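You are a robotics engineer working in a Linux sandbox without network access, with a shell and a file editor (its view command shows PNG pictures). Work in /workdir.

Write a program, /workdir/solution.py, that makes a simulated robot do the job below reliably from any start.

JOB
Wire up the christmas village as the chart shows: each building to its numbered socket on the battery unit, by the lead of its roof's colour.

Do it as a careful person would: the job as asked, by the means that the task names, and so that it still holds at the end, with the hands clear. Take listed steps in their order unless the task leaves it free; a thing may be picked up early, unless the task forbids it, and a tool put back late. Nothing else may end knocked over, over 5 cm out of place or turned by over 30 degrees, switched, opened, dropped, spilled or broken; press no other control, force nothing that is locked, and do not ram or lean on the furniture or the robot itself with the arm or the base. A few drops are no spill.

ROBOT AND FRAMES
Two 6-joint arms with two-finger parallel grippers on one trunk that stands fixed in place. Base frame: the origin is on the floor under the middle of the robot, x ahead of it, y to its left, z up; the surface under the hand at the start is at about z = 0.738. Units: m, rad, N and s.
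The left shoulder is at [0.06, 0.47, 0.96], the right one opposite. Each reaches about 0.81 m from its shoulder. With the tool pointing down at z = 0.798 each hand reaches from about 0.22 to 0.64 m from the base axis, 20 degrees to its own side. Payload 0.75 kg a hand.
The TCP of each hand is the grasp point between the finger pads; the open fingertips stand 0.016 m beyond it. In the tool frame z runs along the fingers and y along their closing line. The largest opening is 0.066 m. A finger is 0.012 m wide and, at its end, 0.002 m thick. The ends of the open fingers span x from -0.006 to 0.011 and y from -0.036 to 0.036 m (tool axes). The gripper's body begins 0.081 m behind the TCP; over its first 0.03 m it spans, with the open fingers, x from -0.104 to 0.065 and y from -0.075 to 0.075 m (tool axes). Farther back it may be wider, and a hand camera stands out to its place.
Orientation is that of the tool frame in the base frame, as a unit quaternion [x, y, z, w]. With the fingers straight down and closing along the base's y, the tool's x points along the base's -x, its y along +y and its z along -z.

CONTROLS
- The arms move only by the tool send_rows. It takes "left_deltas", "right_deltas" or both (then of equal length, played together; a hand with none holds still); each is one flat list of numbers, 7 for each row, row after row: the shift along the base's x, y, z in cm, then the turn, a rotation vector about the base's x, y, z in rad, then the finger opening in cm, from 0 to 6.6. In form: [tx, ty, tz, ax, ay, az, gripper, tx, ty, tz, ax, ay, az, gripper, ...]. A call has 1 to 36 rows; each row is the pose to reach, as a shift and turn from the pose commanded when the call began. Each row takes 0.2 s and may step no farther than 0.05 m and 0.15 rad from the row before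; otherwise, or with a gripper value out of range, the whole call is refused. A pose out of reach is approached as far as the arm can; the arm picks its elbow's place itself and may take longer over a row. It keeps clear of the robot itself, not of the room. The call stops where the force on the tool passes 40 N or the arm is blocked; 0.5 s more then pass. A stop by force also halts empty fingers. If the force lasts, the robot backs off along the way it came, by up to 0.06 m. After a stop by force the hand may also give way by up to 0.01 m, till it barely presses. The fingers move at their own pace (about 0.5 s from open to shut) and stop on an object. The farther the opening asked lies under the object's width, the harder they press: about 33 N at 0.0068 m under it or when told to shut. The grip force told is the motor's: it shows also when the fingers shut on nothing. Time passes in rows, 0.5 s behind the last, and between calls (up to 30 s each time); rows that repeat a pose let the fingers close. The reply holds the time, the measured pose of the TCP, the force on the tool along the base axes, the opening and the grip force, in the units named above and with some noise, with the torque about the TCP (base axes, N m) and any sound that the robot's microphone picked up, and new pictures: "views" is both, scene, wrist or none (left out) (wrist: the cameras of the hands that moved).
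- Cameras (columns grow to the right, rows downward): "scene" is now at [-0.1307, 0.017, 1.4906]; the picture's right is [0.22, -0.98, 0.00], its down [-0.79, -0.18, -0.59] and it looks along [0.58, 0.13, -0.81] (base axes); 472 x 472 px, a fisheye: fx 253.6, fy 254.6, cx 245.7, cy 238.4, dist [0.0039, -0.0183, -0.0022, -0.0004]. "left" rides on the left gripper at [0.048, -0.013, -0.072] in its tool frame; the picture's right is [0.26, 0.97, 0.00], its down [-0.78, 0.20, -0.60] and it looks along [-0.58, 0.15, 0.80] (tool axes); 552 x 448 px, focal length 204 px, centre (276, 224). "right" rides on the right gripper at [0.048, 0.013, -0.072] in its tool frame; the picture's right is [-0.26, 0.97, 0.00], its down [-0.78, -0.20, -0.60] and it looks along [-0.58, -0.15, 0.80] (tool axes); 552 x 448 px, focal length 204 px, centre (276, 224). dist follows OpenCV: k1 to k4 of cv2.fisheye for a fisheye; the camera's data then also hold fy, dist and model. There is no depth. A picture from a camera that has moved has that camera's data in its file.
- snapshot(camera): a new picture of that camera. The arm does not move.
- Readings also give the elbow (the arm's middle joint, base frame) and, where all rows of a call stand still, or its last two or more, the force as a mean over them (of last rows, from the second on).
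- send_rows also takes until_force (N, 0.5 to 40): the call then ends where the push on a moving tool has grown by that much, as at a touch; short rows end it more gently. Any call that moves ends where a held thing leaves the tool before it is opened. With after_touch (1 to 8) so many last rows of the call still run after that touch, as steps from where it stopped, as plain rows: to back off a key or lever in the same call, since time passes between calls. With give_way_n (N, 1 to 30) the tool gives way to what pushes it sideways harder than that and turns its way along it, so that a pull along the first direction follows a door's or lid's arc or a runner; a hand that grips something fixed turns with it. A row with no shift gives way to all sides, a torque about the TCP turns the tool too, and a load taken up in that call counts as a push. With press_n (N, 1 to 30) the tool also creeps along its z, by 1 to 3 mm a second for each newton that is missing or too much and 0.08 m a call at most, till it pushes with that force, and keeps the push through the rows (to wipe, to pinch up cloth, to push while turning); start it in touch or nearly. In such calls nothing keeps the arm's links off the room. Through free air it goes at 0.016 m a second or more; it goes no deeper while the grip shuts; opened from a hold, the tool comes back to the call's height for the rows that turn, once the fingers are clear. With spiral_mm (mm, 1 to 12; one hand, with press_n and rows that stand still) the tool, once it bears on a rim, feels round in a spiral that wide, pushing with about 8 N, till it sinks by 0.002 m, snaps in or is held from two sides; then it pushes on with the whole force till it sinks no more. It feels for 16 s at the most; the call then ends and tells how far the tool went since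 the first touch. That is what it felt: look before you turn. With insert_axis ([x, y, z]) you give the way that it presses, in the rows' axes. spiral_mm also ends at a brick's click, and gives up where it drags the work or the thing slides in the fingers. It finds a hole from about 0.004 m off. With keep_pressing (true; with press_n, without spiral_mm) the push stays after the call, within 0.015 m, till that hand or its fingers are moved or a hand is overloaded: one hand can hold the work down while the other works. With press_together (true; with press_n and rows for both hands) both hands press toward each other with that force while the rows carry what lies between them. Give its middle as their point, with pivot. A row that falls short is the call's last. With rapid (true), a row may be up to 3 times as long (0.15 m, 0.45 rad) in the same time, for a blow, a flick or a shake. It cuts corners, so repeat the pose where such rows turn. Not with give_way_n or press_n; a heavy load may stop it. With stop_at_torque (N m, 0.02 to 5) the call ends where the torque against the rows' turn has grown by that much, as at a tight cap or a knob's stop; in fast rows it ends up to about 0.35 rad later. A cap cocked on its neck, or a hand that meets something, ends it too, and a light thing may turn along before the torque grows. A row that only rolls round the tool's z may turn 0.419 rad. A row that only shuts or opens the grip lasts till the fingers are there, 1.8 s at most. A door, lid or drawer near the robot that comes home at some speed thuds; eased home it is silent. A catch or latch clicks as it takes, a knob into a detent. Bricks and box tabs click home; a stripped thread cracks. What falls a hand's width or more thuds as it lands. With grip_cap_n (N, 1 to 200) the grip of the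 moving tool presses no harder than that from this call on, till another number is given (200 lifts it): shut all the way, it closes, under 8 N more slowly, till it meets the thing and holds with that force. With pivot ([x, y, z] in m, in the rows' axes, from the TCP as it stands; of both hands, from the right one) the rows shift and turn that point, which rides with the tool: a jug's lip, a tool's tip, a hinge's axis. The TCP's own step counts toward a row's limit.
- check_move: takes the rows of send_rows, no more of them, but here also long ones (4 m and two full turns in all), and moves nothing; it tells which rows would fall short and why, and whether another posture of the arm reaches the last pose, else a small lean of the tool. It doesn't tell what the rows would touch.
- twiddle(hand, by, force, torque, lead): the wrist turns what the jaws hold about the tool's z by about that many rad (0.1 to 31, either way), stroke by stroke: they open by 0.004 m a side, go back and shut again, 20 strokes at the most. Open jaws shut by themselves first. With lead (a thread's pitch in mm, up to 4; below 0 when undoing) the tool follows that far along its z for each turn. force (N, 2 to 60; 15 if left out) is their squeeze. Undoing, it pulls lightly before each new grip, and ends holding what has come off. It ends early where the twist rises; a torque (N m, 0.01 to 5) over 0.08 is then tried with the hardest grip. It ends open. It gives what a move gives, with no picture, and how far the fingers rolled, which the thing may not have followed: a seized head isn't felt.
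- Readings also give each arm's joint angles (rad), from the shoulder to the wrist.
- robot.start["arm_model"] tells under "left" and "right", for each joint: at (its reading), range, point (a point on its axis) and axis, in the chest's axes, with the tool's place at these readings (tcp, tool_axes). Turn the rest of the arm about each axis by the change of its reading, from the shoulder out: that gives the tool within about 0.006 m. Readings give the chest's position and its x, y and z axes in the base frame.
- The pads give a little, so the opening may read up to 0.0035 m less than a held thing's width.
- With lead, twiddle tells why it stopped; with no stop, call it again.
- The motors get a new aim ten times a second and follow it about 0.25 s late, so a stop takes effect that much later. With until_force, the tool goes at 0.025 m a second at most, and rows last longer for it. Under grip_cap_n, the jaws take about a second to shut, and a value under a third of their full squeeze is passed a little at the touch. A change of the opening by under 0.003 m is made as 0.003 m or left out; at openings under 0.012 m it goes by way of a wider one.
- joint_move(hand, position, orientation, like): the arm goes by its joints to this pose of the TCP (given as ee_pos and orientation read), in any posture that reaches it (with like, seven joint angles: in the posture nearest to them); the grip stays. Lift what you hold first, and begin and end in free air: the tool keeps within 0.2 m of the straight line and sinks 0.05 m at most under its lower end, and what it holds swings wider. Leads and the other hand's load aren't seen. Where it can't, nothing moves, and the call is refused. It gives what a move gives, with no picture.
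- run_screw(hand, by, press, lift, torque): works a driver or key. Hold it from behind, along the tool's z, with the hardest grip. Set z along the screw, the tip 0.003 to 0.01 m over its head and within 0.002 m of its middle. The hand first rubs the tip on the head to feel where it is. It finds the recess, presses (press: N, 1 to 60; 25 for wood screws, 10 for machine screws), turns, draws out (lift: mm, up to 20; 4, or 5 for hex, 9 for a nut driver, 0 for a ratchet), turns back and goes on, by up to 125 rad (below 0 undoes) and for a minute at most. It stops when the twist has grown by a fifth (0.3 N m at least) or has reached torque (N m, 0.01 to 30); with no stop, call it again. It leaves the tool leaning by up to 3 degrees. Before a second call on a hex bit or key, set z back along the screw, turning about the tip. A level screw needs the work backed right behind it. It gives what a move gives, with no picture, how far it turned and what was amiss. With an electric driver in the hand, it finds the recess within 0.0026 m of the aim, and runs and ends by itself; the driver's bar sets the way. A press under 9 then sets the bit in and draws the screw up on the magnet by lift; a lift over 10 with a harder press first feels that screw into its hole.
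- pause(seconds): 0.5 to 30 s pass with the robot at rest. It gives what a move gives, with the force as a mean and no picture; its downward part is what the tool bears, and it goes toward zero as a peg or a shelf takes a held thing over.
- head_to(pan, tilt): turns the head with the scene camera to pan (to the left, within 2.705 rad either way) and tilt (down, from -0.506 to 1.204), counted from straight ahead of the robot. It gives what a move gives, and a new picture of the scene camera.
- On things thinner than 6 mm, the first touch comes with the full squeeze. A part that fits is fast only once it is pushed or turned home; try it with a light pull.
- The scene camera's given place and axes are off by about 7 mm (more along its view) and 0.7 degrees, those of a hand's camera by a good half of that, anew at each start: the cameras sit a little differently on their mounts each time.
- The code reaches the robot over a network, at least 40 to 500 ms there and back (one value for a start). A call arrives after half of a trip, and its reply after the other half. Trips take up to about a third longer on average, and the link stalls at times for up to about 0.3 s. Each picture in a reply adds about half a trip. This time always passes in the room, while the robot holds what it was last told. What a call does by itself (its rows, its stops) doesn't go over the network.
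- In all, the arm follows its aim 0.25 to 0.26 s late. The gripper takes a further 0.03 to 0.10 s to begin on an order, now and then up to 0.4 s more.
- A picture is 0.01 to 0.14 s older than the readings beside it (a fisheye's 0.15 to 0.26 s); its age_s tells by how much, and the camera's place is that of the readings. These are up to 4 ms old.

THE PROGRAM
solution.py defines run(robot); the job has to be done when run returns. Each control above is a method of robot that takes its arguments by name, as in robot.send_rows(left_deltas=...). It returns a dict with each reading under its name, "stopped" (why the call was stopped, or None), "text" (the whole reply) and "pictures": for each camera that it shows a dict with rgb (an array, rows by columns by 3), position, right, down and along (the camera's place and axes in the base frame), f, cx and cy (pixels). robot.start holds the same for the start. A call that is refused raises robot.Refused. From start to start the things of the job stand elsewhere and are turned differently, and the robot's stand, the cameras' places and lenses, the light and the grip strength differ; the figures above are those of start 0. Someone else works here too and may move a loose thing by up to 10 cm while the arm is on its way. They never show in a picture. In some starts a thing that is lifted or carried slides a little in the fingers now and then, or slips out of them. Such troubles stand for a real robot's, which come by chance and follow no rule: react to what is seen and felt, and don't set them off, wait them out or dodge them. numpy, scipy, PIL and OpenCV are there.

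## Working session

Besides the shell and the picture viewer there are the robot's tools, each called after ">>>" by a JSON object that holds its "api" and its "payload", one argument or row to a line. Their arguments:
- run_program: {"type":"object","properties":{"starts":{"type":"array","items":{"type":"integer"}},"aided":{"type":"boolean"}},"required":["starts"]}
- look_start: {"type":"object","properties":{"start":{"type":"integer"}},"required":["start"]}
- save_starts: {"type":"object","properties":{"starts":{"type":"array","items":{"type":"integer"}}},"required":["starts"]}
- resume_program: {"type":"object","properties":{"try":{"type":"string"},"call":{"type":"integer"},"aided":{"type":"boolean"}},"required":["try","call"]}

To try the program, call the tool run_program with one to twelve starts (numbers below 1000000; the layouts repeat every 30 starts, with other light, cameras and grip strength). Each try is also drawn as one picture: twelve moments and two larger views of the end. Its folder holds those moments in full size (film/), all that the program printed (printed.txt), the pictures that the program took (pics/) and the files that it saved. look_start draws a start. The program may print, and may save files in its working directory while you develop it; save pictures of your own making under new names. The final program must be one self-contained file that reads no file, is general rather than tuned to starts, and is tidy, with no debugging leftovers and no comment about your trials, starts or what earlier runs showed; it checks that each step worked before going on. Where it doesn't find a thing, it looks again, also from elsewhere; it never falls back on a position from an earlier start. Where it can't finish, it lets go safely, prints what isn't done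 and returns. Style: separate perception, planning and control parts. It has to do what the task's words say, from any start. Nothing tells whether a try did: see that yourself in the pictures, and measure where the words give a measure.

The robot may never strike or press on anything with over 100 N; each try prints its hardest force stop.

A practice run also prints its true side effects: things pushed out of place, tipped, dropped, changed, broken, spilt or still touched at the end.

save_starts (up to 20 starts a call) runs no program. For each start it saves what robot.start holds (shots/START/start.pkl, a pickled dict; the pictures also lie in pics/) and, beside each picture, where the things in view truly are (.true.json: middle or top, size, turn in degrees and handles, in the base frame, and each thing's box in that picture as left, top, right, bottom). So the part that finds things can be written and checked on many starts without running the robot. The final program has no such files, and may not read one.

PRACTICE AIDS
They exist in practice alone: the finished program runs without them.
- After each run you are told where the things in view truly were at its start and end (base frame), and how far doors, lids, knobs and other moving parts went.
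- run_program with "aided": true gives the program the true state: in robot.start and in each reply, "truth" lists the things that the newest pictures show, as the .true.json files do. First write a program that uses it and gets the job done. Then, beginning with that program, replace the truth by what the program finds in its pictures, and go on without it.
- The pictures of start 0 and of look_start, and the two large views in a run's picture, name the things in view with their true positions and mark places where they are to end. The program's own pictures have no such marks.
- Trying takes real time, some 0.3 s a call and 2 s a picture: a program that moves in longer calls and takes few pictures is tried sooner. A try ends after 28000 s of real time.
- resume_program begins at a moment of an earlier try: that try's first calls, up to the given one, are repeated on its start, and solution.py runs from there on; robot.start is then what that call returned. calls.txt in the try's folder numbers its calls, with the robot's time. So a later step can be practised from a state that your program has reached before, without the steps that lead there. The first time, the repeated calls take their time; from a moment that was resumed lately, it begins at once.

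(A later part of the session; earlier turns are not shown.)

```bash
cd /workdir; cat src/42_grasps* src/50_control*
```

```text
# ----------------------------------------------------------------------------
# Planning: how to take a plug and how to put it in
# ----------------------------------------------------------------------------
# The fingers take a lying plug from behind, at a slant. Tipped by a right angle, the hand then
# holds it pin down, with the camera looking at pin and socket.

FINGERTIP = np.array([FINGER[0, 1], 0, FINGER[0, 0]])       # the edge that touches the table
DIPS, MOVING_DIPS = np.radians([48, 53, 57]), np.radians([48, 66, 84])
SKEWS = np.radians([0, 13, -13, 26, -26])
LEANS, WALL_LEANS = np.radians([0, 18, -18]), np.radians([24, -24])
RELEASE_OPENING, PINCH_OPENING = 0.024, 0.038
JUST_OVER = 0.018                           # the height at which fingertips pass over a lying plug
TETHER = 0.36                               # how far from its seated end a lead's other plug may be laid

# The room for a move: clearance from obstacles, stretch of the arm, bend of the wrist, margin of the joints.
AMPLE, SCANT = np.array([0.01, 0.568, 0.45, 0.12]), np.array([0.001, MOST_STRETCH, LEAST_BEND, 0.06])
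RISKS = np.array([4.5, 2.5, 1.6, 3.5])


@dataclass
class Grasp:
    """The fingers' slant below the level, and their turn against the plug, which shutting undoes."""
    dip: float
    skew: float = 0.0
    sense: int = 1                          # -1 if they come from the pin's side
    lean: float = 0.0                       # to one side, about the plug's axis
    aside: float = 0.0                      # how far to that side of the plug's middle they come down

    @property
    def opening(self):
        return 0.026 + 0.01 * abs(self.skew) - 0.014 * abs(self.lean)

    @property
    def cost(self):
        return 5 * abs(self.skew) + 12 * abs(self.lean) + (1 - self.sense) * np.cos(self.dip)

    def held(self, colour):
        axis = np.array([np.sin(self.dip), 0, np.cos(self.dip)])
        return Plug(colour, FINGERTIP + PLUG_RADIUS * np.cross([0, 1, 0], axis) + 0.0005 * axis, self.sense * axis)

    def pose(self, plug, back=0.0, up=0.0):
        """So far behind and over a lying plug; leaning fingers come down at their lean till they are just over it."""
        along = self.sense * heading(yaw_of(plug.axis) + self.skew)
        leaning = turn(self.lean * along)
        axes = leaning @ frame_from(along * np.cos(self.dip) - UP * np.sin(self.dip), UP)
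        raised = (min(up, JUST_OVER) + abs(self.lean) * self.opening / 2) * UP + max(up - JUST_OVER, 0) * leaning @ UP
        back *= self.sense * heading(yaw_of(plug.axis))
        aside = self.aside * max(up / JUST_OVER, 1) * np.sign(self.lean) * np.cross(along, UP)
        return Pose(plug.middle - axes @ self.held(plug.colour).middle - back + aside + raised, axes)

    def way(self, plug):
        """Down to a plug; it is lifted by the same way, never pin first, as the pin would hook cords."""
        return [self.pose(plug, 0.03 * max(self.sense, 0), 0.055), self.pose(plug, 0, JUST_OVER), self.pose(plug)]


@dataclass
class Pinch:
    """A hold on both ends of a lying plug's body, from one side: no finger has to get between it and a wall."""
    dip: float                              # over a right angle, the hand leans toward its camera
    side: int

    def pose(self, plug, out=0.0, up=0.0):
        """With the fingertips so far to the hand's side of the plug, and so far over its pin and sleeve."""
        along = heading(yaw_of(plug.axis) + self.side * np.pi / 2)
        axes = frame_from(along * np.cos(self.dip) - UP * np.sin(self.dip), along)
        outward = -heading(yaw_of(axes[:, 2]))
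        return Pose(plug.middle - axes @ (FINGERTIP + [0.005, 0, 0.003]) + (out + 0.0015) * outward + up * UP, axes)

    def way(self, plug):
        """Down to a plug, and out into the open with it."""
        return [self.pose(plug, 0.03, 0.055), self.pose(plug, 0, 0.012), self.pose(plug), self.pose(plug, 0.03, 0.002)]


PLUGGING_GRASPS = [Grasp(dip, skew) for dip, skew in product(DIPS, SKEWS)]
MOVING_GRASPS = [Grasp(*kind) for kind in product(MOVING_DIPS, SKEWS, (1, -1), LEANS)]
WALL_GRASPS = [Grasp(*kind, aside=0.006) for kind in product(MOVING_DIPS, SKEWS, (1, -1), WALL_LEANS)]
PINCHES = [Pinch(dip, side) for dip, side in product(np.radians([52, 62, 72, 104]), (1, -1))]


@dataclass
class Insertion:
    """The direction in which the fingers lean while they put a plug in."""
    azimuth: float

    def pose(self, held, hole, back=0.0, up=0.0):
        """With the pin's tip so far before and over the hole."""
        along = heading(self.azimuth)
        axes = frame_from(-UP, along) @ frame_from(held.axis, UP).T
        return Pose(hole - back * along + up * UP - axes @ held.tip, axes)

    def way(self, held, hole):
        return [self.pose(held, hole, 0.04, 0.06), self.pose(held, hole, 0, 0.045),
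                self.pose(held, hole, 0, BODY_HALF - PLUG_HALF)]


@dataclass
class Option:
    """A grasp or an insertion, the posture in which it begins, and how poor a choice it is."""
    move: object
    posture: np.ndarray
    cost: float


class PlugPlanner(Planner):
    def __init__(self, arm, village):
        super().__init__(arm, village)
        self.tried, self.failed = [], []    # postures in which moves of this attempt, and of failed ones, began

    def rated(self, move, way, opening, blocks, cost, tightest=1.0):
        """The options for going along these poses in free space."""
        stretch = max(self.kinematics.stretch(pose) for pose in way)
        if stretch > WRIST_REACH - 0.003 or not all(map(self.in_front, way)):
            return []
        first = self.kinematics.postures(way[0])[0]
        path = [self.kinematics.nearest(pose, first) for pose in way]
        room = np.array([AMPLE[0], stretch, min(q[4] for q in path), min(map(self.margin, path))])
        if ((AMPLE - room) / (AMPLE - SCANT)).max() < tightest:
            room[0] = min(self.clearance(q, opening, blocks) for q in path)
        tightness = np.maximum((AMPLE - room) / (AMPLE - SCANT), 0)
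        risk = tightness @ RISKS + 2 * sum(effort(first, q) < 0.2 for q in self.failed)
        return [Option(move, first, cost + risk)] if tightness.max() < tightest else []

    def obstacles(self, place, give):
        """The obstacles, with the top at this place lowered, as the fingertips are meant to come near it."""
        top = self.village.flat_under(place).top
        return [replace(block, top=top - give) if block.top == top and block.covers(place) else block
                for block in self.village.blocks()]

    def round_plug(self, plug):
        return self.obstacles(plug.middle, 0.01) + [other.block() for other in self.village.loose if other.score > SURE
                                                    and np.linalg.norm(other.middle - plug.middle) > 0.01]

    def grasps(self, plug, grasps, squeeze=0.0):
        blocks = [block.shrunk(squeeze) for block in self.round_plug(plug)]
        return [option for grasp in grasps
                for option in self.rated(grasp, grasp.way(plug), grasp.opening, blocks, grasp.cost)]

    def wall_grasps(self, plug):
        """The grasps in which a finger slides down a wall that a plug lies against."""
        return self.grasps(plug, WALL_GRASPS, 0.006)

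    def pinches(self, plug):
        """The ways to draw a plug off a wall, which the fingertips may brush."""
        blocks = [block.shrunk(0.003) for block in self.round_plug(plug)]
        return [option for pinch in PINCHES for option in self.rated(pinch, pinch.way(plug), PINCH_OPENING, blocks, 0)]

    def can_slide(self, plug, grasp, back):
        """Whether the fingers can go along the table between a plug and so far behind it."""
        way = [grasp.pose(plug, share * back, 0.003) for share in (1, 0.5)]
        return not grasp.aside and bool(self.rated(grasp, way, grasp.opening, self.round_plug(plug), 0))

    def run_up(self, plug, grasp, cords):
        """How far behind a plug the fingers should land, to slide under the cords that cross it."""
        return next((back for back in np.arange(0, 0.05, 0.004) if not np.any(abs(cords + back + 0.003) < 0.011)
                     and self.can_slide(plug, grasp, back)), 0.0)

    def insertions(self, held, socket, tightest=1.0):
        blocks = self.obstacles(socket.p, 0.004)
        insertions = [Insertion(socket.yaw + aside) for aside in np.radians(np.arange(-88, 89, 4))]
        return [option for insertion in insertions for option in self.rated(
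            insertion, insertion.way(held, socket.p), RELEASE_OPENING, blocks,
            (insertion.azimuth - socket.yaw)**2, tightest)]

    def grasps_for(self, plug, socket):
        """The grasps after which this arm can put the plug into the socket, at the cost of both."""
        grasps = self.grasps(plug, PLUGGING_GRASPS)
        after = {dip: self.insertions(Grasp(dip).held(plug.colour), socket) for dip in {g.move.dip for g in grasps}}
        return [replace(grasp, cost=grasp.cost + 8 * (grasp.move.dip - DIPS[0])
                        + min(cost_from(grasp.posture, option) for option in after[grasp.move.dip]))
                for grasp in grasps if after[grasp.move.dip]]

    def difficulty(self, end):
        """The cost of this arm's best insertion at an end; infinite if it has none."""
        socket = self.village.socket(end)
        return min((option.cost for dip in DIPS[::2]
                    for option in self.insertions(Grasp(dip).held(end.colour), socket)), default=np.inf)

    def free_places(self, origin):
        """Where on the table a plug may be laid that was taken at origin, each with its cost, cheapest first."""
        village = self.village
        places = np.array([[village.unit.p[0] + x, village.unit.p[1] + y, village.table + PLUG_RADIUS]
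                           for x, y in product(np.arange(-0.14, 0.09, 0.02), np.arange(-0.34, 0.35, 0.02))])
        others = village.blocks()[1:] + [plug.block() for plug in village.loose if plug.score]
        anchors = [village.socket(end).p for end in village.seated if end.colour == origin.colour]
        places = places[np.all([block.distance(places) > 0.032 for block in others]
                               + [np.linalg.norm(places - anchor, axis=1) < TETHER for anchor in anchors], 0)]
        own = replace(origin.block(), x=(-0.09, 0.03)).covers(village.cords, 0.01)
        gaps = np.linalg.norm(places[:, None] - village.cords[~own], axis=-1)
        costs = (np.polyval([120, 15, 0], np.linalg.norm(places - origin.middle, axis=1))
                 + 2.5 * sum(ramp((gaps < gap).sum(1), 1, 6) for gap in (0.016, 0.024)))
        return [(places[i], costs[i]) for i in np.argsort(costs)]

    def off_to_the_side(self, plug):
        """Where to lay a plug that lies along a cord: a little back, on the side where there is more room."""
        shifts = [aside * np.cross(UP, plug.axis) - 0.025 * plug.axis for aside in (0.04, -0.04)]
        return min((replace(plug, middle=plug.middle + shift) for shift in shifts),
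                   key=lambda moved: min((cost for _, cost in self.free_places(moved)), default=np.inf))

    def taking_cost(self, plug):
        return min((option.cost for option in self.grasps(plug, PLUGGING_GRASPS[:1])), default=20)

    def winding_cost(self, posture):
        """A hand that turns far round the vertical on its way to a posture winds up the held plug's cord."""
        axes = [self.kinematics.forward(q).R for q in np.linspace(self.arm.posture, posture, 7)]
        return 3 * max(abs(sum(rotvec_of(b @ a.T)[2] for a, b in zip(axes, axes[1:]))) - 2, 0)

    def laying(self, origin, grasp, taker):
        """How to lay the held plug near its origin; with a taker, best so that the taker's arm can plug it in."""
        root, best = origin.middle - 0.12 * origin.axis, (np.inf, None, None)
        for place, toil in self.free_places(origin):
            for bend in np.radians(sorted(range(-160, 181, 20), key=abs)):
                if toil + 1.5 * abs(bend) + 1 > best[0]:
                    break
                plug, sprung = (Plug(origin.colour, place, heading(yaw_of(place - root) + share * bend), 1.0)
                                for share in (1, 0.8))
                for option in self.grasps(plug, [grasp]):
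                    taking = taker.taking_cost(sprung) if taker else 0
                    cost = toil + 1.5 * abs(bend) + option.cost + self.winding_cost(option.posture) + taking
                    best = min(best, (cost, plug, option), key=lambda entry: entry[0])
        return best[1:]


def cost_from(posture, option):
    return option.cost + 0.6 * effort(posture, option.posture)


def cheapest(options, posture):
    return min(options, key=lambda option: cost_from(posture, option), default=None)


def off_the_cord(plug, village, backward):
    """Where to lay a plug that has brought a cord along: farther back, or nearer to where all the cords end."""
    direction = -plug.axis if backward else heading(yaw_of(village.unit.p - plug.middle))
    return replace(plug, middle=plug.middle + 0.06 * direction)


def inner_first(plugs, socket):
    """A lead's plugs, first the one on the socket's side: its cord won't be drawn across the other."""
    across = np.cross(UP, sum(plug.axis for plug in plugs))
    across *= np.sign(across @ (socket.p - np.mean([plug.middle for plug in plugs], 0)))
    return sorted(plugs, key=lambda plug: -plug.middle @ across)


def working_order(village):
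    """One side of the table after the other, each from its farthest lead on, so that few cords fall on loose plugs.

    A lead that lies on another goes before it, unless its cord would then run across the other's plugs.
    """
    plugs = {colour: village.plugs(colour, LIKELY) for colour in village.buildings}
    reach = {colour: max((plug.middle[0] for plug in plugs[colour]), default=0) for colour in plugs}

    def harm(first, then):
        span = np.linspace(village.socket(End(first, False)).p, village.socket(End(first, True)).p)
        covers = any(np.hypot(*(span - plug.middle).T[:2]).min() < 0.07 for plug in plugs[then])
        lifts = village.overlaps[then, first] > 2 * village.overlaps[first, then] + 3
        return 3 * lifts + (reach[first] < reach[then]) * (1 + 9 * covers)

    colours = []
    for side in (-1, 1):
        colours += min(permutations(colour for colour in plugs if village.side(colour) == side),
                       key=lambda order: sum(harm(*pair) for pair in combinations(order, 2)))
    return [End(colour, at_unit) for colour, at_unit in product(colours, (False, True))]


def next_end(pending, village, arms):
    """The first of these ends whose plug won't stand in the way to a building that still needs its own."""
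    def difficulty(end, seated):
        return min(PlugPlanner(arm, replace(village, seated=seated)).difficulty(end) for arm in arms)

    def in_the_way(end):
        return any(difficulty(other, village.seated | {end}) > max(3, difficulty(other, village.seated) + 1)
                   for other in pending if not other.at_unit)

    return next(end for end in pending if not (end.at_unit and in_the_way(end)))
# ----------------------------------------------------------------------------
# Control: one arm
# ----------------------------------------------------------------------------

class Setback(Exception):
    """A step did not work out; the job may try it another way."""


# By how much a joint's aim has to lead it: against the weight (per metre of lever), and against friction.
SAG = np.array([0, 0.041, 0.032, 0.075, 0.065, 0])
FRICTION = np.array([0.0045, -0.001, 0.007, 0.002, 0.001, 0.005])
LOAD_FRICTION = np.array([0, 0.028, 0, 0.02, 0.01, 0])
COMPLIANCE = np.array([0.009, 0.0042, 0.0044, 0.014, 0.0125, 0.09])     # and against a torque, per N m
CIRCLING = (0.6, 1, 1, 1, 1, 1, 1, 0.8, 0.6, 0.3)
ROW_SHIFT, ROW_TURN, ROWS_PER_CALL = 0.048, 0.145, 36


class Arm:
    """Moves one arm through true postures, and keeps track of what its motors aim at."""

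    def __init__(self, robot, hand):
        self.robot, self.hand = robot, hand
        self.kinematics = Kinematics(hand, robot.start["arm_model"][hand], robot.start["chest position"])
        self.calibration = Calibration(self.kinematics)
        self.snapped = False
        self.note(robot.start)
        picture = robot.start["pictures"][hand]
        self.lens, self.nominal_mount = Lens(picture), self.read.inverse() * camera_pose(picture)
        self.opening = WIDE_OPEN
        self.aim, self.aim_known = self.read, True

    def note(self, reply):
        self.reply = reply
        self.snapped |= "snap" in str(reply.get("heard"))
        self.angles = np.array(self.reading("joint angles"))[JOINTS]
        self.read = Pose(self.reading("ee_pos"), Rotation.from_quat(self.reading("orientation")).as_matrix())

    def reading(self, name):
        return self.reply[f"{self.hand}_{name}"]

    @property
    def posture(self):
        return self.angles + self.calibration.offsets

    @property
    def pose(self):
        return self.calibration.true(self.angles, self.read)

    @property
    def mount(self):
        return self.nominal_mount * self.calibration.mount

    def free_pixels(self, opening):
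        return self.lens.free_of_fingers(self.mount, opening)

    def look(self):
        picture = self.robot.snapshot(camera=self.hand)["pictures"][self.hand]
        return View(picture, self.calibration, self.angles, self.free_pixels(self.reading("grip_width")))

    def lag(self, angles):
        """The lead that holds each joint, and how much more it takes to move it."""
        tool = self.kinematics.forward(angles)
        levers = self.kinematics.jacobian(angles, tool.p - 0.1 * tool.R[:, 2])[2]
        return SAG * levers, FRICTION + LOAD_FRICTION * abs(levers)

    def strain(self, force):
        """The lead of each joint that makes the fingertips push with this force."""
        return COMPLIANCE * (force @ self.kinematics.jacobian(self.angles, self.read.to_world(FINGERTIP)))

    def send(self, aims):
        """Play aims for the motors, split into rows and calls of allowed length."""
        rows = []
        for a, b in zip([self.aim] + aims, aims):
            steps = 1 + int(max(np.linalg.norm(b.p - a.p) / ROW_SHIFT,
                                np.linalg.norm(rotvec_of(b.R @ a.R.T)) / ROW_TURN))
            rows += [a.toward(b, (i + 1) / steps) for i in range(steps)]
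        for first in range(0, len(rows), ROWS_PER_CALL):
            part = rows[first:first + ROWS_PER_CALL]
            deltas = [[*100 * (row.p - self.aim.p), *rotvec_of(row.R @ self.aim.R.T), 100 * self.opening]
                      for row in part]
            self.note(self.robot.send_rows(**{f"{self.hand}_deltas": np.round(deltas, 6).ravel().tolist()}))
            self.aim = part[-1]
            self.check_arrival()

    def check_arrival(self):
        trouble = self.reply["stopped"] or next((key for key in self.reply if "out of reach" in key), None)
        if trouble:
            NOTE("TROUBLE", trouble, self.reading("contact_force"))
            self.aim, self.aim_known = self.kinematics.forward(self.angles + self.lag(self.angles)[0]), False
            raise Setback(f"the {self.hand} arm did not arrive: {trouble}")

    def leading(self, angles, direction):
        sag, friction = self.lag(angles)
        return angles + sag + 0.8 * friction * np.sign(direction)

    def swing(self, angles):
        """Let the robot find its own way by the joints: only so can the wrist bend to its other side."""
        aim = self.kinematics.forward(angles)
        try:
            self.note(self.robot.joint_move(hand=self.hand, position=aim.p.tolist(),
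                                            orientation=Rotation.from_matrix(aim.R).as_quat().tolist(),
                                            like=np.insert(angles, 2, 0).tolist()))
        except self.robot.Refused as refusal:
            raise Setback(f"the {self.hand} arm can't go there: {refusal}") from None
        self.aim, self.aim_known = aim, True
        self.check_arrival()

    def travel(self, path):
        """Go with even joint motion from one posture to the next."""
        stops = [self.angles] + [posture - self.calibration.offsets for posture in path]
        aims = []
        for a, b in zip(stops, stops[1:]):
            if min(abs(a[4]), b[4] * np.sign(a[4])) < LEAST_BEND / 2:
                self.send(aims)
                self.swing(self.leading(b, b - a))
                aims = []
            else:
                aims += [self.kinematics.forward(self.leading(angles, b - a))
                         for angles in np.linspace(a, b, 2 + int(effort(a, b) / 0.16))[1:]]
        self.send(aims)
        if not self.aim_known:
            self.swing(self.leading(stops[-1], stops[-1] - self.angles))
        self.note(self.robot.pause(seconds=0.5))

    def glide(self, goal, pace=0.012):
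        """Go straight to a pose near by, at so many metres a row."""
        start, nearest = self.pose, self.kinematics.nearest
        swing = np.linalg.norm(rotvec_of(goal.R @ start.R.T))
        count = 1 + int(max(np.linalg.norm(goal.p - start.p) / pace, swing / 0.07))
        path = [nearest(start.toward(goal, k / count), self.posture) for k in range(count + 1)]
        if any(q is None for q in path):
            raise Setback(f"it is out of the {self.hand} arm's reach")
        aimed, (sag, friction) = nearest(self.aim, self.angles), self.lag(self.angles)
        lead = np.zeros(6) if aimed is None else np.clip(aimed - self.angles - sag, -1.3 * friction, 1.3 * friction)
        moving, aims = np.ptp(path, axis=0) > 0.0006, []
        for before, q in zip(path, path[1:]):
            angles = self.angles + q - path[0]
            (sag, friction), direction = self.lag(angles), np.sign(q - before)
            lead = np.where(moving, direction * np.maximum(friction, direction * lead), lead)
            aims.append(self.kinematics.forward(angles + sag + lead))
        self.send(aims + aims[-1:] * 2)
        NOTE("  glide", np.round((goal.p - start.p) * 1e3, 1), np.round((self.pose.p - goal.p) * 1e3, 1), self.reading("mean force"), self.reply.get("heard") or "")

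    def bear(self, push, circle=0.0, aside=0.0):
        """Bear down with so many newtons, and with a force aside; a circling aim makes friction let go."""
        (sag, friction), strain = self.lag(self.angles), self.strain(aside - push * UP)
        eased = self.angles + sag + friction * np.sign(np.round(strain / 0.004))
        share = next((share for share in np.arange(1, 0, -0.05)
                      if self.kinematics.margin(eased + share * strain) > 0.005), 0)
        aim = self.kinematics.forward(eased + share * strain)
        self.send([aim.shifted(circle * share * heading(step * np.pi / 3))
                   for step, share in enumerate(CIRCLING) if circle] + [aim] * 3)

    def touch_down(self, goal, within):
        """Lower the hand to about a pose, in small steps, till it rests lightly on something."""
        self.glide(goal.shifted(within * UP), 0.005)
        for _ in range(3 + int(2 * within / 0.003)):
            height = self.pose.p[2]
            self.glide(Pose(np.r_[goal.p[:2], height - 0.003], goal.R), 0.002)
            if self.reading("mean force")[2] > 4.5 or height - self.pose.p[2] < 0.001:
                height = self.pose.p[2]
                give = self.kinematics.jacobian(self.angles, self.read.p)[2] @ self.strain(UP)
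                self.bear(0.0055 / give)
                if height - self.pose.p[2] < 0.0023:
                    return
        raise Setback(f"the {self.hand} hand felt nothing under it")

    def grip(self, opening):
        self.opening = opening
        self.send([self.aim] * 3)

    def holds_plug(self):
        return self.opening == 0 and abs(self.reading("grip_width") - 0.0108) < 0.002
```

```bash
cd /workdir; cat src/58_survey* src/60_job*
```

```text
# ----------------------------------------------------------------------------
# Control: looking round
# ----------------------------------------------------------------------------

# Where to look first for leads: ahead of the battery unit, and out to either side of it.
LEAD_PLACES = [(0.03, 0.19), (-0.11, 0.17), (-0.12, 0.03), (-0.1, 0.31), (-0.22, 0.17)]
UNIT_MARKINGS = np.array(list(product((-0.05, 0.02), np.linspace(-0.125, 0.125, 6), [0])))     # their outline


def spread_about(middle, half_x, half_y, half_z=0.0):
    return middle + np.array(list(product((-1, 0, 1), repeat=3))) * [half_x, half_y, half_z]


class Survey:
    """Takes the cameras to the things and keeps the picture of the village up to date."""

    def __init__(self, robot, hands, village):
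        self.robot, self.hands, self.village = robot, hands, village
        self.sightings, self.buildings_seen = [], []

    def use(self, hand):
        """Only one arm is over the table at a time."""
        for other in self.hands.values():
            if other is not hand:
                other.park()
        return hand

    def look_at(self, points, directions, distances, hand=None):
        """A view of the points by this hand, else by the nearer one if it can; None if there is none."""
        nearer_first = sorted(self.hands.values(), key=lambda hand: -SIDE[hand.arm.hand] * points[:, 1].mean()
                              - (0 if hand.parked else 0.1))
        for hand in [hand] if hand else nearer_first:
            with suppress(Setback):
                if view := self.use(hand).look_at(points, directions, distances):
                    return view
        return None

    def first_look(self):
        village = self.village
        self.find_unit()
        for name in ("right", "left"):
            hand = self.use(self.hands[name])
            self.calibrate(hand)
            for aside in (0.36, 0.2, 0.02):
                self.look_for_buildings(village.unit.p + [0.15, SIDE[name] * aside, 0], hand)
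        for ahead, aside in product((0.2, 0.1, 0.28), (0.44, 0.28, 0.1, -0.1, -0.28, -0.44)):
            if len({seen.colour for seen in self.buildings_seen}) < len(COLOURS):
                self.look_for_buildings(village.unit.p + [ahead, aside, 0])
        marks = self.fit()
        for colour in {seen.colour for seen in self.buildings_seen}:
            yaw = np.median([seen.frame.yaw for seen in self.buildings_seen if seen.colour == colour])
            village.buildings[colour] = Pose.level(marks[colour], yaw)
        village.face = np.median([unit_face(sighting.view, village.unit) for sighting in self.sightings
                                  if sighting.height == UNIT_HEIGHT], 0)
        if not village.buildings:
            raise Setback("no building was found")
        self.read_chart()
        for side, (ahead, aside) in product((1, -1), LEAD_PLACES):
            colours = [colour for colour in village.buildings if village.side(colour) == side]
            if any(len(village.plugs(colour, SURE)) < 2 for colour in colours):
                self.look_for_plugs(village.unit.p + [ahead, side * aside, 0])
        NOTE("overlaps", +village.overlaps, [end.colour for end in working_order(village)[::2]])
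        NOTE("survey", village.table, village.unit.p, {c: f.p for c, f in village.buildings.items()}, village.chart)

    def find_unit(self):
        self.use(None)
        for pan, tilt in ((0.0, 0.9), (0.4, 0.8), (-0.4, 0.8)):
            self.robot.head_to(pan=pan, tilt=tilt)
            view = View(self.robot.snapshot(camera="scene")["pictures"]["scene"])
            KEEP("scene", view)
            self.village.unit = find_unit_roughly(view, self.village.table)
            if self.village.unit:
                return
        raise Setback("the battery unit was not found")

    def calibrate(self, hand):
        """Look at the unit's markings from many sides, to learn the errors of an arm and its camera."""
        corners, sightings = self.village.unit.to_world(UNIT_MARKINGS), []
        for distances in ((0.17, 0.22, 0.28), (0.25, 0.32)):
            postures = hand.planner.viewpoints(corners, looking_down(range(0, 360, 30), (42, 58, 75)), distances, True)
            for posture in varied(postures, hand.arm.posture, 11):
                with suppress(Setback):
                    hand.go(posture)
                    view = hand.arm.look()
                    KEEP("cal", view)
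                    sightings += filter(None, [sight_unit(view, self.village.unit)])
            if len(sightings) >= 7:
                break
        if len(sightings) < 4:
            raise Setback(f"the {hand.arm.hand} camera can't make out the battery unit")
        hand.arm.calibration.white = np.median([white_of_marks(sighting) for sighting in sightings], 0)
        self.sightings += sightings
        self.fit()

    def fit(self):
        self.village.table, marks = adjust(self.sightings, self.village.table)
        self.village.unit = unit_from_marks(marks)
        return marks

    def buildings_about(self, place, hand=None):
        place = np.r_[place[:2], self.village.table + BASE_HEIGHT]
        view = self.look_at(spread_about(place + [0.01, 0, 0.03], 0.07, 0.15, 0.03),
                            looking_down((-30, -15, 0, 15, 30), (50, 60)), (0.28, 0.33), hand)
        KEEP("houses", view)
        return [seen for seen in (find_buildings(view, place, 0.15, 0.3) if view else [])
                if np.linalg.norm(seen.frame.p - view.camera.p) < 0.45]

    def look_for_buildings(self, place, hand=None):
        found = self.buildings_about(place, hand)
        if found:
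            view = found[0].view
            self.buildings_seen += found
            self.sightings.append(Sighting(view, [seen.colour for seen in found], BASE_HEIGHT,
                                           np.array([seen.frame.p for seen in found])))
            view.calibration.white = np.median([seen.white for seen in self.buildings_seen
                                                if seen.view.calibration is view.calibration], 0)

    def look_down_on(self, place):
        return self.look_at(spread_about(np.r_[place[:2], self.village.table], 0.05, 0.05),
                            looking_down(range(0, 360, 60), (75,)) + [-UP], (0.21, 0.26))

    def unit_about(self, frame):
        view = self.look_at(frame.to_world(UNIT_MARKINGS), looking_down(range(0, 360, 30), (58, 75)), (0.25, 0.31))
        NOTE("UNIT", view and (f := locate_unit(view, self.village.face, frame, 0.12, 0.6)) and np.round((f.to_world(socket_places()) - frame.to_world(socket_places()))[[0, 5], :2] * 1e3).tolist())
        return view and locate_unit(view, self.village.face, frame, 0.12, 0.6)

    def look_again(self, end):
        """Make sure of the places of the battery unit and of an end's building, which may have been moved."""
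        village, sockets = self.village, socket_places()
        found = self.unit_about(village.unit)
        if found and np.abs(found.to_world(sockets) - village.unit.to_world(sockets)).max() > NOTABLE_SHIFT:
            village.unit = self.unit_about(found) or village.unit
        for seen in [] if end.at_unit else self.buildings_about(village.socket(end).p):
            if seen.colour == end.colour and np.linalg.norm(seen.frame.p - village.socket(end).p) > NOTABLE_SHIFT:
                NOTE("MOVED", end, seen.frame.p - village.socket(end).p)
                village.buildings[end.colour] = seen.frame

    def check_connections(self):
        """Look at all the sockets once more; gives the ends whose plugs have come out."""
        village, unseen, empty = self.village, set(self.village.seated), set()
        for end in sorted(unseen, key=lambda end: -village.socket(end).p[1]):
            view = end in unseen and self.look_at(spread_about(village.socket(end).p, 0.03, 0.1, 0.02),
                                                  looking_down((-30, 0, 30), (55, 65)), (0.27, 0.31))
            for other in list(unseen) if view else []:
                hole = village.socket(other).p
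                if in_plain_sight(view, hole):
                    unseen.remove(other)
                    if shows_empty(view, hole) and not plug_stands_in(view, hole, other.colour):
                        empty.add(other)
            KEEP("check", view or None)
        NOTE("CHECK", [str(end) for end in empty], len(unseen))
        village.seated -= empty
        village.unsnapped -= empty
        return empty

    def read_chart(self):
        village = self.village
        middle = np.mean([frame.p for frame in village.buildings.values()], 0) + [0.24, 0, 0.13]
        for aside, up, hand in product((0, 0.15, -0.15), (0, 0.06), self.hands.values()):
            view = self.look_at(spread_about(middle + [0, aside, up], 0.02, 0.2, 0.12),
                                looking_down((-20, 0, 20), (30, 38)), (0.42, 0.48), hand)
            KEEP("chart", view)
            village.chart = view and read_chart(view, middle + [0, aside, 0])
            if village.chart:
                return
        raise Setback("the chart could not be read")

    def look_for_plugs(self, place, colour=None):
        """Look down on a place, for this colour also under cords; plugs that no longer show are marked as gone."""
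        village = self.village
        view = self.look_down_on(place)
        if view is None:
            return []
        found = find_plugs(view, village)
        if not colour:
            village.overlaps += overlaps(view, village)
        elif not any(plug.colour == colour and plug.score > SURE for plug in found):
            found += [replace(plug, score=min(plug.score, SURE))
                      for plug in find_plugs(unveiled(view, colour), village) if plug.colour == colour]
        KEEP("leads", view, found=found)
        NOTE(" plugs at", place[:2], [(plug.colour, round(plug.score, 2)) for plug in found])
        for plug in village.loose:
            if in_plain_sight(view, plug.middle):
                plug.score = 0.0
        former, cords = village.cords, cords_below(view, village.table)
        village.cords = np.vstack([former[~in_plain_sight(view, former)], cords[in_plain_sight(view, cords)]])
        fair = [plug for plug in found if plug.score > 2 * LIKELY]
        village.loose = fair + [plug for plug in village.loose if not any(
            other.colour == plug.colour and (not plug.score or np.linalg.norm(other.middle - plug.middle) < 0.025)
            for other in fair)]
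        return found

    def inspect(self, plug):
        """Look from three sides at what seems to be a plug; gives it as it lies or hangs, or None."""
        points, views = spread_about(plug.middle + 0.02 * unit(plug.seen_from - plug.middle), 0.035, 0.035, 0.03), []
        for azimuth in (0, 120, 240):
            directions = looking_down((azimuth - 25, azimuth, azimuth + 25), (64, 72))
            views += filter(None, [self.look_at(points, directions, (0.18, 0.22, 0.26))])
            KEEP("inspect", views[-1] if views else None, plug=plug)
        if len(views) < 2:
            return None
        found = plug_in_space(views, plug)
        NOTE("INSPECT", len(views), plug.middle, found)
        if found.score > LIKELY and all(block.distance(found.middle) > 0.004 for block in self.village.uprights()):
            return self.village.lying(found) or found
        return None

    def find_lead(self, colour, warily):
        """The loose plugs of a colour: looked for where they last were, then all over the table."""
        village, refuted = self.village, []
        known = village.plugs(colour)
        likely = known[0].middle if known else village.unit.p + [-0.06, 0.18 * village.side(colour), 0]
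        grid = [village.unit.p + [x, y, 0] for x, y in product((-0.13, 0.03, 0.13), np.arange(-0.45, 0.46, 0.15))]
        places, doubtful = [likely] + sorted(grid, key=lambda place: np.linalg.norm(place - likely)), []
        for count, place in enumerate(places, 1):
            plugs = [plug for plug in self.look_for_plugs(place, colour) if plug.colour == colour]
            if not warily and any(plug.score > SURE for plug in plugs):
                return [plug for plug in plugs if plug.score > SURE]
            doubtful = sorted(doubtful + [replace(plug) for plug in plugs], key=lambda plug: plug.score)
            worth_a_look = FAINT if count in (8, 15, len(places)) else 2 * LIKELY
            while doubtful and doubtful[-1].score > worth_a_look and len(refuted) < count:
                plug = doubtful.pop()
                if all(np.linalg.norm(plug.middle - other) > 0.015 for other in refuted):
                    if found := self.inspect(plug):
                        return [found]
                    refuted.append(plug.middle)
        raise Setback(f"no loose {colour} plug was found")
# ----------------------------------------------------------------------------
# The job
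# ----------------------------------------------------------------------------

MOST_FAILURES, MOST_FAILURES_IN_ALL = 6, 16         # for one end, and for the whole job


class Job:
    def __init__(self, robot):
        self.village = Village()
        self.arms = {name: Arm(robot, name) for name in SIDE}
        self.hands = {name: Hand(arm, self.village) for name, arm in self.arms.items()}
        self.survey = Survey(robot, self.hands, self.village)
        self.troubles = {}                  # what last went wrong at each end

    def run(self):
        try:
            self.survey.first_look()
            self.wire_up()
            if self.survey.check_connections():
                self.wire_up()
        except Setback as setback:
            print(f"Stopped: {setback}.")
        finally:
            self.clear_hands()
        KEEP("scene", View(self.survey.robot.snapshot(camera="scene")["pictures"]["scene"]))
        self.report()

    def wire_up(self):
        """Make all connections; one that has failed three times waits for the others."""
        order, failures = working_order(self.village), Counter()
        while sum(failures.values()) < MOST_FAILURES_IN_ALL:
            pending = [end for end in order if end not in self.village.seated and failures[end] < MOST_FAILURES]
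            if not pending:
                return
            end = next_end(sorted(pending, key=lambda end: failures[end] // 3), self.village, self.arms.values())
            try:
                self.connect(end, warily=failures[end] > 0)
            except Setback as setback:
                NOTE("SETBACK", end, setback)
                failures[end] += 1
                self.troubles[end] = str(setback)
                for hand in self.hands.values():
                    hand.recover()
            for hand in self.hands.values():
                hand.planner.tried.clear()
            KEEP("scene", View(self.survey.robot.snapshot(camera="scene")["pictures"]["scene"]))

    def connect(self, end, warily):
        """Take a plug and put it in; one that no hand can take for that is first laid otherwise."""
        if warily:
            self.survey.look_again(end)
        socket, laid = self.village.socket(end), None
        takers = [hand for hand in self.hands.values() if hand.planner.difficulty(end) < np.inf]
        for _ in range(3 if takers else 0):
            plugs = inner_first(self.survey.find_lead(end.colour, warily and not laid), socket)
            if laid:
                plugs.sort(key=lambda plug: np.linalg.norm(plug.middle - laid.middle))
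            for plug in plugs:
                hand = self.village.lying(plug) and self.take(plug, partial(PlugPlanner.grasps_for, socket=socket))
                if hand:
                    return hand.plug_in(end)
                if laid := self.lay_otherwise(plug, takers, warily):
                    break
            else:
                break
        raise Setback("the plug or its socket is out of reach")

    def lay_otherwise(self, plug, takers, if_need_be):
        """Move a plug, if need be also from against a wall; gives it about as it lies then, or None."""
        hand = self.take(plug, partial(PlugPlanner.grasps, grasps=MOVING_GRASPS))
        if not hand and if_need_be:
            if self.village.lying(plug) and self.take(plug, PlugPlanner.pinches, Hand.draw_out):
                return plug
            hand = self.take(plug, PlugPlanner.wall_grasps)
        return hand and hand.lay(hand if hand in takers else takers[0])

    def take(self, plug, options, action=Hand.pick):
        """Take a plug by the best option that the hands' planners offer; gives the hand that did, or None."""
        choices = [(hand, option) for hand in self.hands.values() for option in options(hand.planner, plug)]
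        if not choices:
            return None
        hand, option = min(choices, key=lambda choice: choice[1].cost)
        plug.score = 0.0
        action(self.survey.use(hand), plug, option)
        return hand

    def clear_hands(self):
        for hand, _ in product(self.hands.values(), range(2)):
            try:
                if hand.held:
                    hand.recover()
                hand.park()
            except Setback:
                hand.recover()

    def report(self):
        village = self.village
        for end in (End(colour, at_unit) for colour, at_unit in product(COLOURS, (False, True))):
            if end not in village.seated:
                why = self.troubles.get(end, "not begun" if end.colour in village.buildings else "no building found")
                print(f"Not done: the {end} ({why}).")
            elif end in village.unsnapped:
                print(f"Not done: the {end} (the plug stands in its socket, but has not snapped home).")
        print(f"{len(village.seated - village.unsnapped)} of {2 * SOCKETS} plugs are home in their sockets.")


def run(robot):
    Job(robot).run()
```

```bash
cd /workdir; cat src/34_plugs*; cat dev/F.py; cat dev/tail.py; cat dev/lint.py; cat dev/ed.py
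```

```text
# ----------------------------------------------------------------------------
# Perception: the plugs
# ----------------------------------------------------------------------------

def plug_outline(sides=12, shoulder=(0.0052,) * 2, sleeve=0.0042):
    """Points round a plug's coloured part: x toward the pin, y, a rim's height, the outward x and y."""
    def rim(x, y):
        return x, y, np.sqrt(PLUG_RADIUS**2 - y**2), np.sign(x), 0

    half = ([(x, PLUG_RADIUS, 0, 0, 1) for x in np.linspace(-0.0115, 0.0115, sides)]
            + [(x, sleeve + 0.15 * (x + BODY_HALF), 0, 0, 1) for x in np.linspace(-0.0215, -0.0155, 5)]
            + [rim(BODY_HALF, y) for y in np.linspace(0.0005, 0.0048, 5)]
            + [rim(-BODY_HALF, y) for y in shoulder])
    return np.vstack([half, np.multiply(half, [1, -1, 1, 1, -1])])


# The last column tells where along the plug its own colour is sampled for each point.
OUTLINE = np.array([[*row, 0.3 * row[0]] for row in plug_outline()])
OUTLINE_IN_HAND = np.array([[*row, row[0] - 0.003 * row[3]] for row in plug_outline() if not -0.012 < row[0] < 0.007])
OUTLINE_STANDING = np.array([[*row, row[0] - 0.003 * row[3]]
                             for row in plug_outline(6, (0.0044, 0.0048, 0.0052) * 4, 0.0036)])
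FAINT, LIKELY, SURE = 0.04, 0.15, 0.6       # scores of plugs
SCATTER = np.vstack([np.zeros(5), np.random.default_rng(0).uniform(-1, 1, (300, 5))])


def outline_scores(view, camera, outline, middles, axes, gap):
    """How well a view shows a plug's outline at each of many poses, given in the same frame as the camera."""
    x, y, rim, out_x, out_y, core_x = outline.T
    middles, axes = camera.to_local(middles), axes @ camera.R
    behind = np.sum(middles * axes, -1, keepdims=True)
    facing = unit(behind * axes - middles)
    frames = np.stack([axes, np.cross(facing, axes), facing], 1)
    z = rim * np.sign((x + behind) * out_x)
    outer, inner, core = (
        sample(view.tint, view.lens.pixels(middles[:, None] + np.stack(np.broadcast_arrays(*spot, z), -1) @ frames))
        for spot in [(x + gap * out_x, y + gap * out_y), (x - gap * out_x, y - gap * out_y), (core_x, 0.3 * y)])
    outside, inside = np.linalg.norm(outer - core, axis=-1), np.linalg.norm(inner - core, axis=-1)
    return np.mean((outside - inside) / (outside + inside + 0.1), -1)


def loose_plug_scores(views, middles, axes, gap):
    """How well the views show a whole plug, with its bare pin, at each of many poses."""
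    spine, total = np.array([-0.019, -0.008, 0, 0.008, 0.0165, 0.0185, 0.0205]), 0
    for view in views:
        vivid = sample(view.vividness, view.pixels(middles[:, None] + spine[:, None] * axes[:, None]))
        bare = ramp(vivid[:, spine > BODY_HALF].mean(1) / (vivid[:, spine < BODY_HALF].mean(1) + 0.01), 1, 0)
        total += 0.75 * outline_scores(view, view.camera, OUTLINE, middles, axes, gap) + 0.25 * bare
    return total / len(views)


def fit_plug(scoring, guess, shifts, swings, gaps):
    """Move a plug onto its picture in ever finer steps.

    The rows of shifts (up to three) and swings (up to two) tell how far its middle and axis may move.
    """
    middle, axis, scale = guess.middle, guess.axis, 1.0
    for gap in gaps:
        middles = middle + scale * SCATTER[:, :len(shifts)] @ shifts
        axes = unit(axis + scale * SCATTER[:, 3:3 + len(swings)] @ swings)
        scores = scoring(middles, axes, gap)
        best = np.argsort(-scores)[:4]
        middle, axis, scale = middles[best].mean(0), unit(axes[best].mean(0)), scale * 0.55
    return Plug(guess.colour, middle, axis, float(scores[best].mean()))


def portrait(view, plug):
    """A plug's picture, and how far each cell of it lies toward the pin and to the side."""
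    facing = np.cross(plug.axis, np.cross(view.camera.p - plug.middle, plug.axis))
    patch = Patch(view, Pose(plug.middle, frame_from(facing, plug.axis)), 0.03, 0.03, 0.001)
    return patch, *patch.stencil(0.0295)


def judged(view, plug):
    """The plug with its colour, and a score from 0 to 1 for a plain, vivid body, a sleeve and a bare pin."""
    patch, x, y = portrait(view, plug)
    body = (abs(x) < 0.0105) & (abs(y) < 0.0035)
    pin, sleeve = ((abs(x - at) < 0.003) & (abs(y) < 0.0015) for at in (0.0195, -0.0185))
    flanks = [(abs(x) < 0.012) & (abs(y - side) < 0.0025) for side in (-0.01, 0.01)]
    ratio = patch.rgb / view.white
    tones, vivid, colour = tone(ratio), abs(chroma(ratio)), np.median(ratio[body], 0)
    name, unlike = colour_name(colour), np.linalg.norm(tones - tone(colour), axis=-1)
    proud = min(np.linalg.norm(tones[pin] - np.median(tones[np.roll(pin, side, 1)], 0), axis=-1).mean()
                for side in (-6, 6))
    cues = [ramp(plug.score, 0.35, 0.55) * ramp(plug.score, -0.2, 0.8),
            ramp(np.ptp(colour) / np.ptp(COLOURS[name]), 0.48, 0.66),
            ramp(colour.sum() / sum(COLOURS[name]), 0.35, 0.58, 0.2),
            ramp(min(np.median(unlike[flank]) for flank in flanks), 0.12, 0.3),
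            ramp(np.percentile(unlike[body], 60), 0.56, 0.3, 0.2),
            ramp(np.percentile(unlike[sleeve], 30), 0.62, 0.35, 0.4),
            ramp(np.percentile(vivid[pin], 30) / (np.median(vivid[body]) + 0.01), 1.05, 0.42, 0.15),
            ramp(proud, 0.05, 0.3, 0.2)]
    return Plug(name, plug.middle, plug.axis, float(np.prod(cues)), view.camera.p)


def find_blobs(patch, white):
    """The places of coloured spots that are thicker than a cord."""
    ratio, ground = patch.rgb / white, cv2.medianBlur(patch.rgb.astype(np.uint8), 27) / white
    strength = np.maximum(np.linalg.norm(tone(ratio) - tone(ground), axis=-1),
                          0.6 * np.linalg.norm(tint(ratio) - tint(ground), axis=-1)) * (np.ptp(ratio, axis=-1) > 0.1)
    thick = cv2.morphologyEx(strength, cv2.MORPH_OPEN, cv2.getStructuringElement(cv2.MORPH_ELLIPSE, (5, 5)))
    return patch.place(peaks(cv2.GaussianBlur(thick, (0, 0), 3) * patch.seen, 0.06, 6))


def likeliest_plug(views, places, tilts=(0,)):
    """The likeliest plug about these places, in any direction; from one view alone it is taken to lie level there."""
    grid = np.array(list(product(np.linspace(-0.016, 0.016, 9), (-0.003, 0, 0.003), [0])))
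    turns = np.array([turn(UP * yaw) @ turn([0, tilt, 0]) for yaw in np.radians(range(0, 360, 15)) for tilt in tilts])
    shifts, axes = np.vstack(grid @ turns.transpose(0, 2, 1)), np.repeat(turns[..., 0], len(grid), 0)
    scoring, in_space = partial(loose_plug_scores, views), len(views) > 1
    scores = np.concatenate([scoring(place + shifts, axes, 0.0025) for place in places])
    middles, axes = np.vstack([place + shifts for place in places]), np.tile(axes, (len(places), 1))
    pixel = np.linalg.norm(places[0] - views[0].camera.p) / views[0].lens.focal[0]
    least, found = max(0.2, 0.6 * scores.max()), []
    while not found or (len(found) < (2 if found[0].score > SURE else 5) and scores.max() > least):
        guess = Plug(None, middles[scores.argmax()], axes[scores.argmax()])
        scores[(axes @ guess.axis > 0.5) & (np.linalg.norm(middles - guess.middle, axis=1) < 0.007)] = -1
        plug = fit_plug(scoring, guess, 0.004 * np.eye(3)[:2 + in_space],
                        0.25 * np.array([np.cross(UP, guess.axis), UP])[:1 + in_space],
                        np.linspace(0.0022, min(0.002, 1.15 * pixel), 4 + in_space))
        verdicts = sorted((judged(view, plug) for view in views), key=lambda verdict: verdict.score)
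        found.append(verdicts[(len(views) - 1) // 2])
    return max(found, key=lambda plug: plug.score)


def plug_in_space(views, seen):
    """From several views, a plug that was seen in one and may hang, lean or lie under cords."""
    down = seen.middle - seen.seen_from
    search = partial(likeliest_plug, places=[seen.middle + down * up / down[2] for up in np.arange(0, 0.07, 0.008)],
                     tilts=np.radians([0, 25, -25, 50, -50]))
    found = [replace(seen, score=0.0), search(views)]
    if found[1].score < SURE or found[1].colour != seen.colour:
        found.append(search([unveiled(view, seen.colour) for view in views]))
    return max((plug for plug in found if plug.colour == seen.colour), key=lambda plug: plug.score)


def resting_place(view, place, village):
    """Where a plug lies that is seen in the direction of this place; None if something upright is there."""
    eye = view.camera.p

    def on_ray(height):
        return eye + np.multiply.outer((height - eye[2]) / (place[2] - eye[2]), place - eye)

    top = max(flat.top for flat in village.flats() if flat.covers(on_ray(flat.top + PLUG_RADIUS)))
    ray = on_ray(top + np.arange(PLUG_RADIUS, 0.09, 0.004))
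    return ray[0] if all(block.distance(ray).min() > 0.003 for block in village.uprights()) else None


def in_plain_sight(view, places):
    """Whether a view looks steeply down on these places, and shows what is round them."""
    down = places - view.camera.p
    around = places[..., None, :] + 0.018 * np.array([heading(yaw) for yaw in np.arange(6) * np.pi / 3])
    return (np.linalg.norm(down[..., :2], axis=-1) < -down[..., 2]) & view.shows(around).all(-1)


def find_plugs(view, village):
    """The loose plugs under a hand's camera."""
    below = np.r_[view.camera.p[:2], village.table + PLUG_RADIUS]
    radius = view.camera.p[2] - below[2]
    found = []
    for blob in find_blobs(Patch(view, Pose(below), radius, radius, 0.0015), view.white):
        place = resting_place(view, blob, village) if in_plain_sight(view, blob) else None
        if place is not None:
            found.append(likeliest_plug([view], [place]))
    return [plug for plug in found if plug.score > FAINT
            and plug is max((other for other in found if np.linalg.norm(other.middle - plug.middle) < 0.011),
                            key=lambda other: other.score)]


def refind_plug(view, plug):
    """A closer look at a lying plug that was seen before; None if it doesn't lie there any more."""
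    across, scoring = np.cross(UP, plug.axis), partial(loose_plug_scores, [view])
    for buried, aside in product((False, True), (0, 0.008, -0.008)):
        found = likeliest_plug([unveiled(view, plug.colour) if buried else view], [plug.middle + aside * across])
        if found.colour == plug.colour and found.score > LIKELY and angle_between(found.axis, plug.axis) < 0.4:
            return found
    found = fit_plug(scoring, plug, 0.005 * np.eye(3)[:2], [0.1 * across], (0.002, 0.0016, 0.0012, 0.001))
    return found if found.score > 0.4 else None


def held_plug(view, mount, guess):
    """How far a plug of known slant sticks out of the fingers, in the tool's frame."""
    shifts = np.array([0.008 * guess.axis, [0, 0.0025, 0]])
    return fit_plug(partial(outline_scores, view, mount, OUTLINE_IN_HAND), guess, shifts,
                    np.zeros((0, 3)), (0.0015, 0.0012, 0.0009, 0.0007, 0.0006, 0.0006))
"""views from the picture folders of final builds (no calibration)"""
from S import *
from PIL import Image
class Fake:
    mount=Pose(np.zeros(3))
    def __init__(s): s.white=np.full(3,200.)
    def true(s,a,r): return r
_R=pickle.load(open('/workdir/shots/0/start.pkl','rb')) if os.path.exists('/workdir/shots/0/start.pkl') else Run('061_start221').log[0][2]
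MOUNT={h:Pose(_R[h+'_ee_pos'],Rotation.from_quat(_R[h+'_orientation']).as_matrix()).inverse()*camera_pose(_R['pictures'][h]) for h in SIDE}
num=lambda f:int(f.split('/')[-1].split('_')[0])
def load(f):
    j={k:(np.array(v) if isinstance(v,list) else v) for k,v in json.load(open(f[:-4]+'.json')).items()};j['rgb']=np.array(Image.open(f).convert('RGB'));return j
class Pics:
    def __init__(s,name):
        s.name=name;s.fs={num(f):f for f in sorted(glob.glob(f'/workdir/runs/{name}/pics/*.png'),key=num)};s.cal={h:Fake() for h in SIDE}
        c=f'/tmp/white_{name}.pkl'
        if not os.path.exists(c):
            u=find_unit_roughly(View(load(sorted(glob.glob(f'/workdir/runs/{name}/pics/00[5-9]_scene.png'))[-1])),TABLE_GUESS);W={}
            for h in SIDE:
                S=[sight_unit(s.view(n),u) for n in [n for n in s.fs if n>9 and s.hand(n)==h][:6]]
                W[h]=np.median([white_of_marks(x) for x in S if x],0)
            pickle.dump((W,u.p,u.R),open(c,'wb'))
        W,p,R=pickle.load(open(c,'rb'));s.unit=Pose(p,R)
        for h in SIDE: s.cal[h].white=W[h]
    def hand(s,n): return s.fs[n].split('_')[-1][:-4]
    def meta(s,n): return camera_pose(json.load(open(s.fs[n][:-4]+'.json')))
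    def view(s,n,opening=.066):
        p=load(s.fs[n]);h=s.hand(n);return View(p,s.cal[h],None,Lens(p).free_of_fingers(MOUNT[h],opening))
    def survey(s):
        ns=[n for n in s.fs if 60<n<215 and s.hand(n)!='scene'];dip={n:np.degrees(np.arcsin(-(s.meta(n).R@GAZE)[2])) for n in ns}
        low=min(s.meta(n).p[2] for n in ns if n>130);first=next(n for n in ns if n>125 and s.meta(n).p[2]<max(.915,low+.05))
        chart=max(n for n in ns if n<first and dip[n]<48)
        return [n for n in ns if chart<n<first]
def names(): return [os.path.basename(d) for d in sorted(glob.glob('/workdir/runs/0[5-9]*')) if glob.glob(d+'/pics/00[5-9]_scene.png') and len(os.listdir(d+'/pics'))>250]


# ---- development wrapper ----
import pickle, time, traceback
np.set_printoptions(linewidth=200, suppress=True, precision=4)
cv2.setNumThreads(1)
_LOG, _KEPT, _OUT = [], [], open("notes.txt", "w")
_JOB = []


def NOTE(*a):
    r = _LOG[-1][2]
    print(f"[{len(_LOG) - 1} {r.get('time_s')}]", *a, file=_OUT, flush=True)


def KEEP(kind, view=None, **more):
    job = _JOB[0]
    hand = [h for h, a in job.arms.items() if view is not None and a.calibration is view.calibration]
    _KEPT.append(dict(kind=kind, call=len(_LOG) - 1, hand=hand[0] if hand else "scene",
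                      cal={h: a.calibration.values.copy() for h, a in job.arms.items()}, village=_plain(job.village), **_plain(more)))


def _plain(x):
    if isinstance(x, dict):
    if isinstance(x, set):
    if isinstance(x, (list, tuple)):
        return type(x)(_plain(v) for v in x)
    if type(x).__name__ in ("View", "Arm", "Patch"):
        return None
    if hasattr(x, "__dict__") and not isinstance(x, np.ndarray):
        return {"__class__": type(x).__name__, **_plain(vars(x))}
    return x


class _Spy:
    def __init__(self, robot):
        self._robot, self.start, self.Refused = robot, robot.start, robot.Refused
        _LOG.append(("start", {}, robot.start))

    def __getattr__(self, name):
        def call(**k):
            r = getattr(self._robot, name)(**k)
            _LOG.append((name, k, r))
            if _JOB:
                r["_aim"] = {h: (a.aim.p, a.aim.R) for h, a in _JOB[0].arms.items()}
            return r
        return call


_run, _init = run, Job.__init__


def _spy_init(self, robot):
    _init(self, robot)
    _JOB.append(self)


Job.__init__ = _spy_init
Setback.__init__ = lambda self, text: (NOTE("raised", text), Exception.__init__(self, text))[1]


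def run(robot):
    t0, c0 = time.time(), time.process_time()
    try:
        _run(_Spy(robot))
    except Exception:
        NOTE("CRASH", traceback.format_exc())
        print("CRASH", traceback.format_exc()[-120:])
    finally:
        NOTE("real", round(time.time() - t0), "cpu", round(time.process_time() - c0))
        pickle.dump((_LOG, _KEPT), open("log.pkl", "wb"))


import json
_RNG = np.random.default_rng()


def _json(**k):
    return json.dumps(k)


def _tilt(hand):
    r = hand.arm.reply
    return [(t["tilt"], *np.round((t["centre"] - hand.village.buildings[hand.held.colour].p) * 1e3).tolist()) if hand.arm.pose.p[0] > hand.village.unit.p[0] + .05 else t["tilt"] for t in r.get("truth") or [] if hand.held and t["name"] == hand.held.colour + " plug" and np.linalg.norm(t["centre"] - hand.arm.pose.p) < .04]
"""names used but never defined; defined but never used"""
import ast,builtins,re,sys
src=open('/workdir/solution.py').read().split('# ---- development')[0];t=ast.parse(src)
defs={n.id for n in ast.walk(t) if isinstance(n,ast.Name) and isinstance(n.ctx,ast.Store)}|{n.name for n in ast.walk(t) if isinstance(n,(ast.FunctionDef,ast.ClassDef,ast.ExceptHandler))}|{n.arg for n in ast.walk(t) if isinstance(n,ast.arg)}|{(n.asname or n.name) for n in ast.walk(t) if isinstance(n,ast.alias)}
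used={n.id for n in ast.walk(t) if isinstance(n,ast.Name) and isinstance(n.ctx,ast.Load)}
attrs={n.attr for n in ast.walk(t) if isinstance(n,ast.Attribute) and isinstance(n.ctx,ast.Load)}
print('undefined',used-defs-set(dir(builtins)));print('unused',defs-used-attrs-{None,'_','run'}-{d for d in defs if d and d.startswith('__')})
print('long',[i+1 for i,l in enumerate(src.splitlines()) if len(l)>120 and not re.match(r'\s*(NOTE|KEEP)',l)])
def sub(f,old,new,n=1):
    f='/workdir/'+(f if '.' in f else 'src/'+f+'.py');s=open(f).read();assert s.count(old)>=1,(f,old);assert n!=1 or s.count(old)==1,('many',f,old);open(f,'w').write(s.replace(old,new))
def between(f,a,b,new):
    f='/workdir/'+(f if '.' in f else 'src/'+f+'.py');s=open(f).read();i=s.index(a);j=s.index(b,i+1) if b else len(s);open(f,'w').write(s[:i]+new+s[j:])
```

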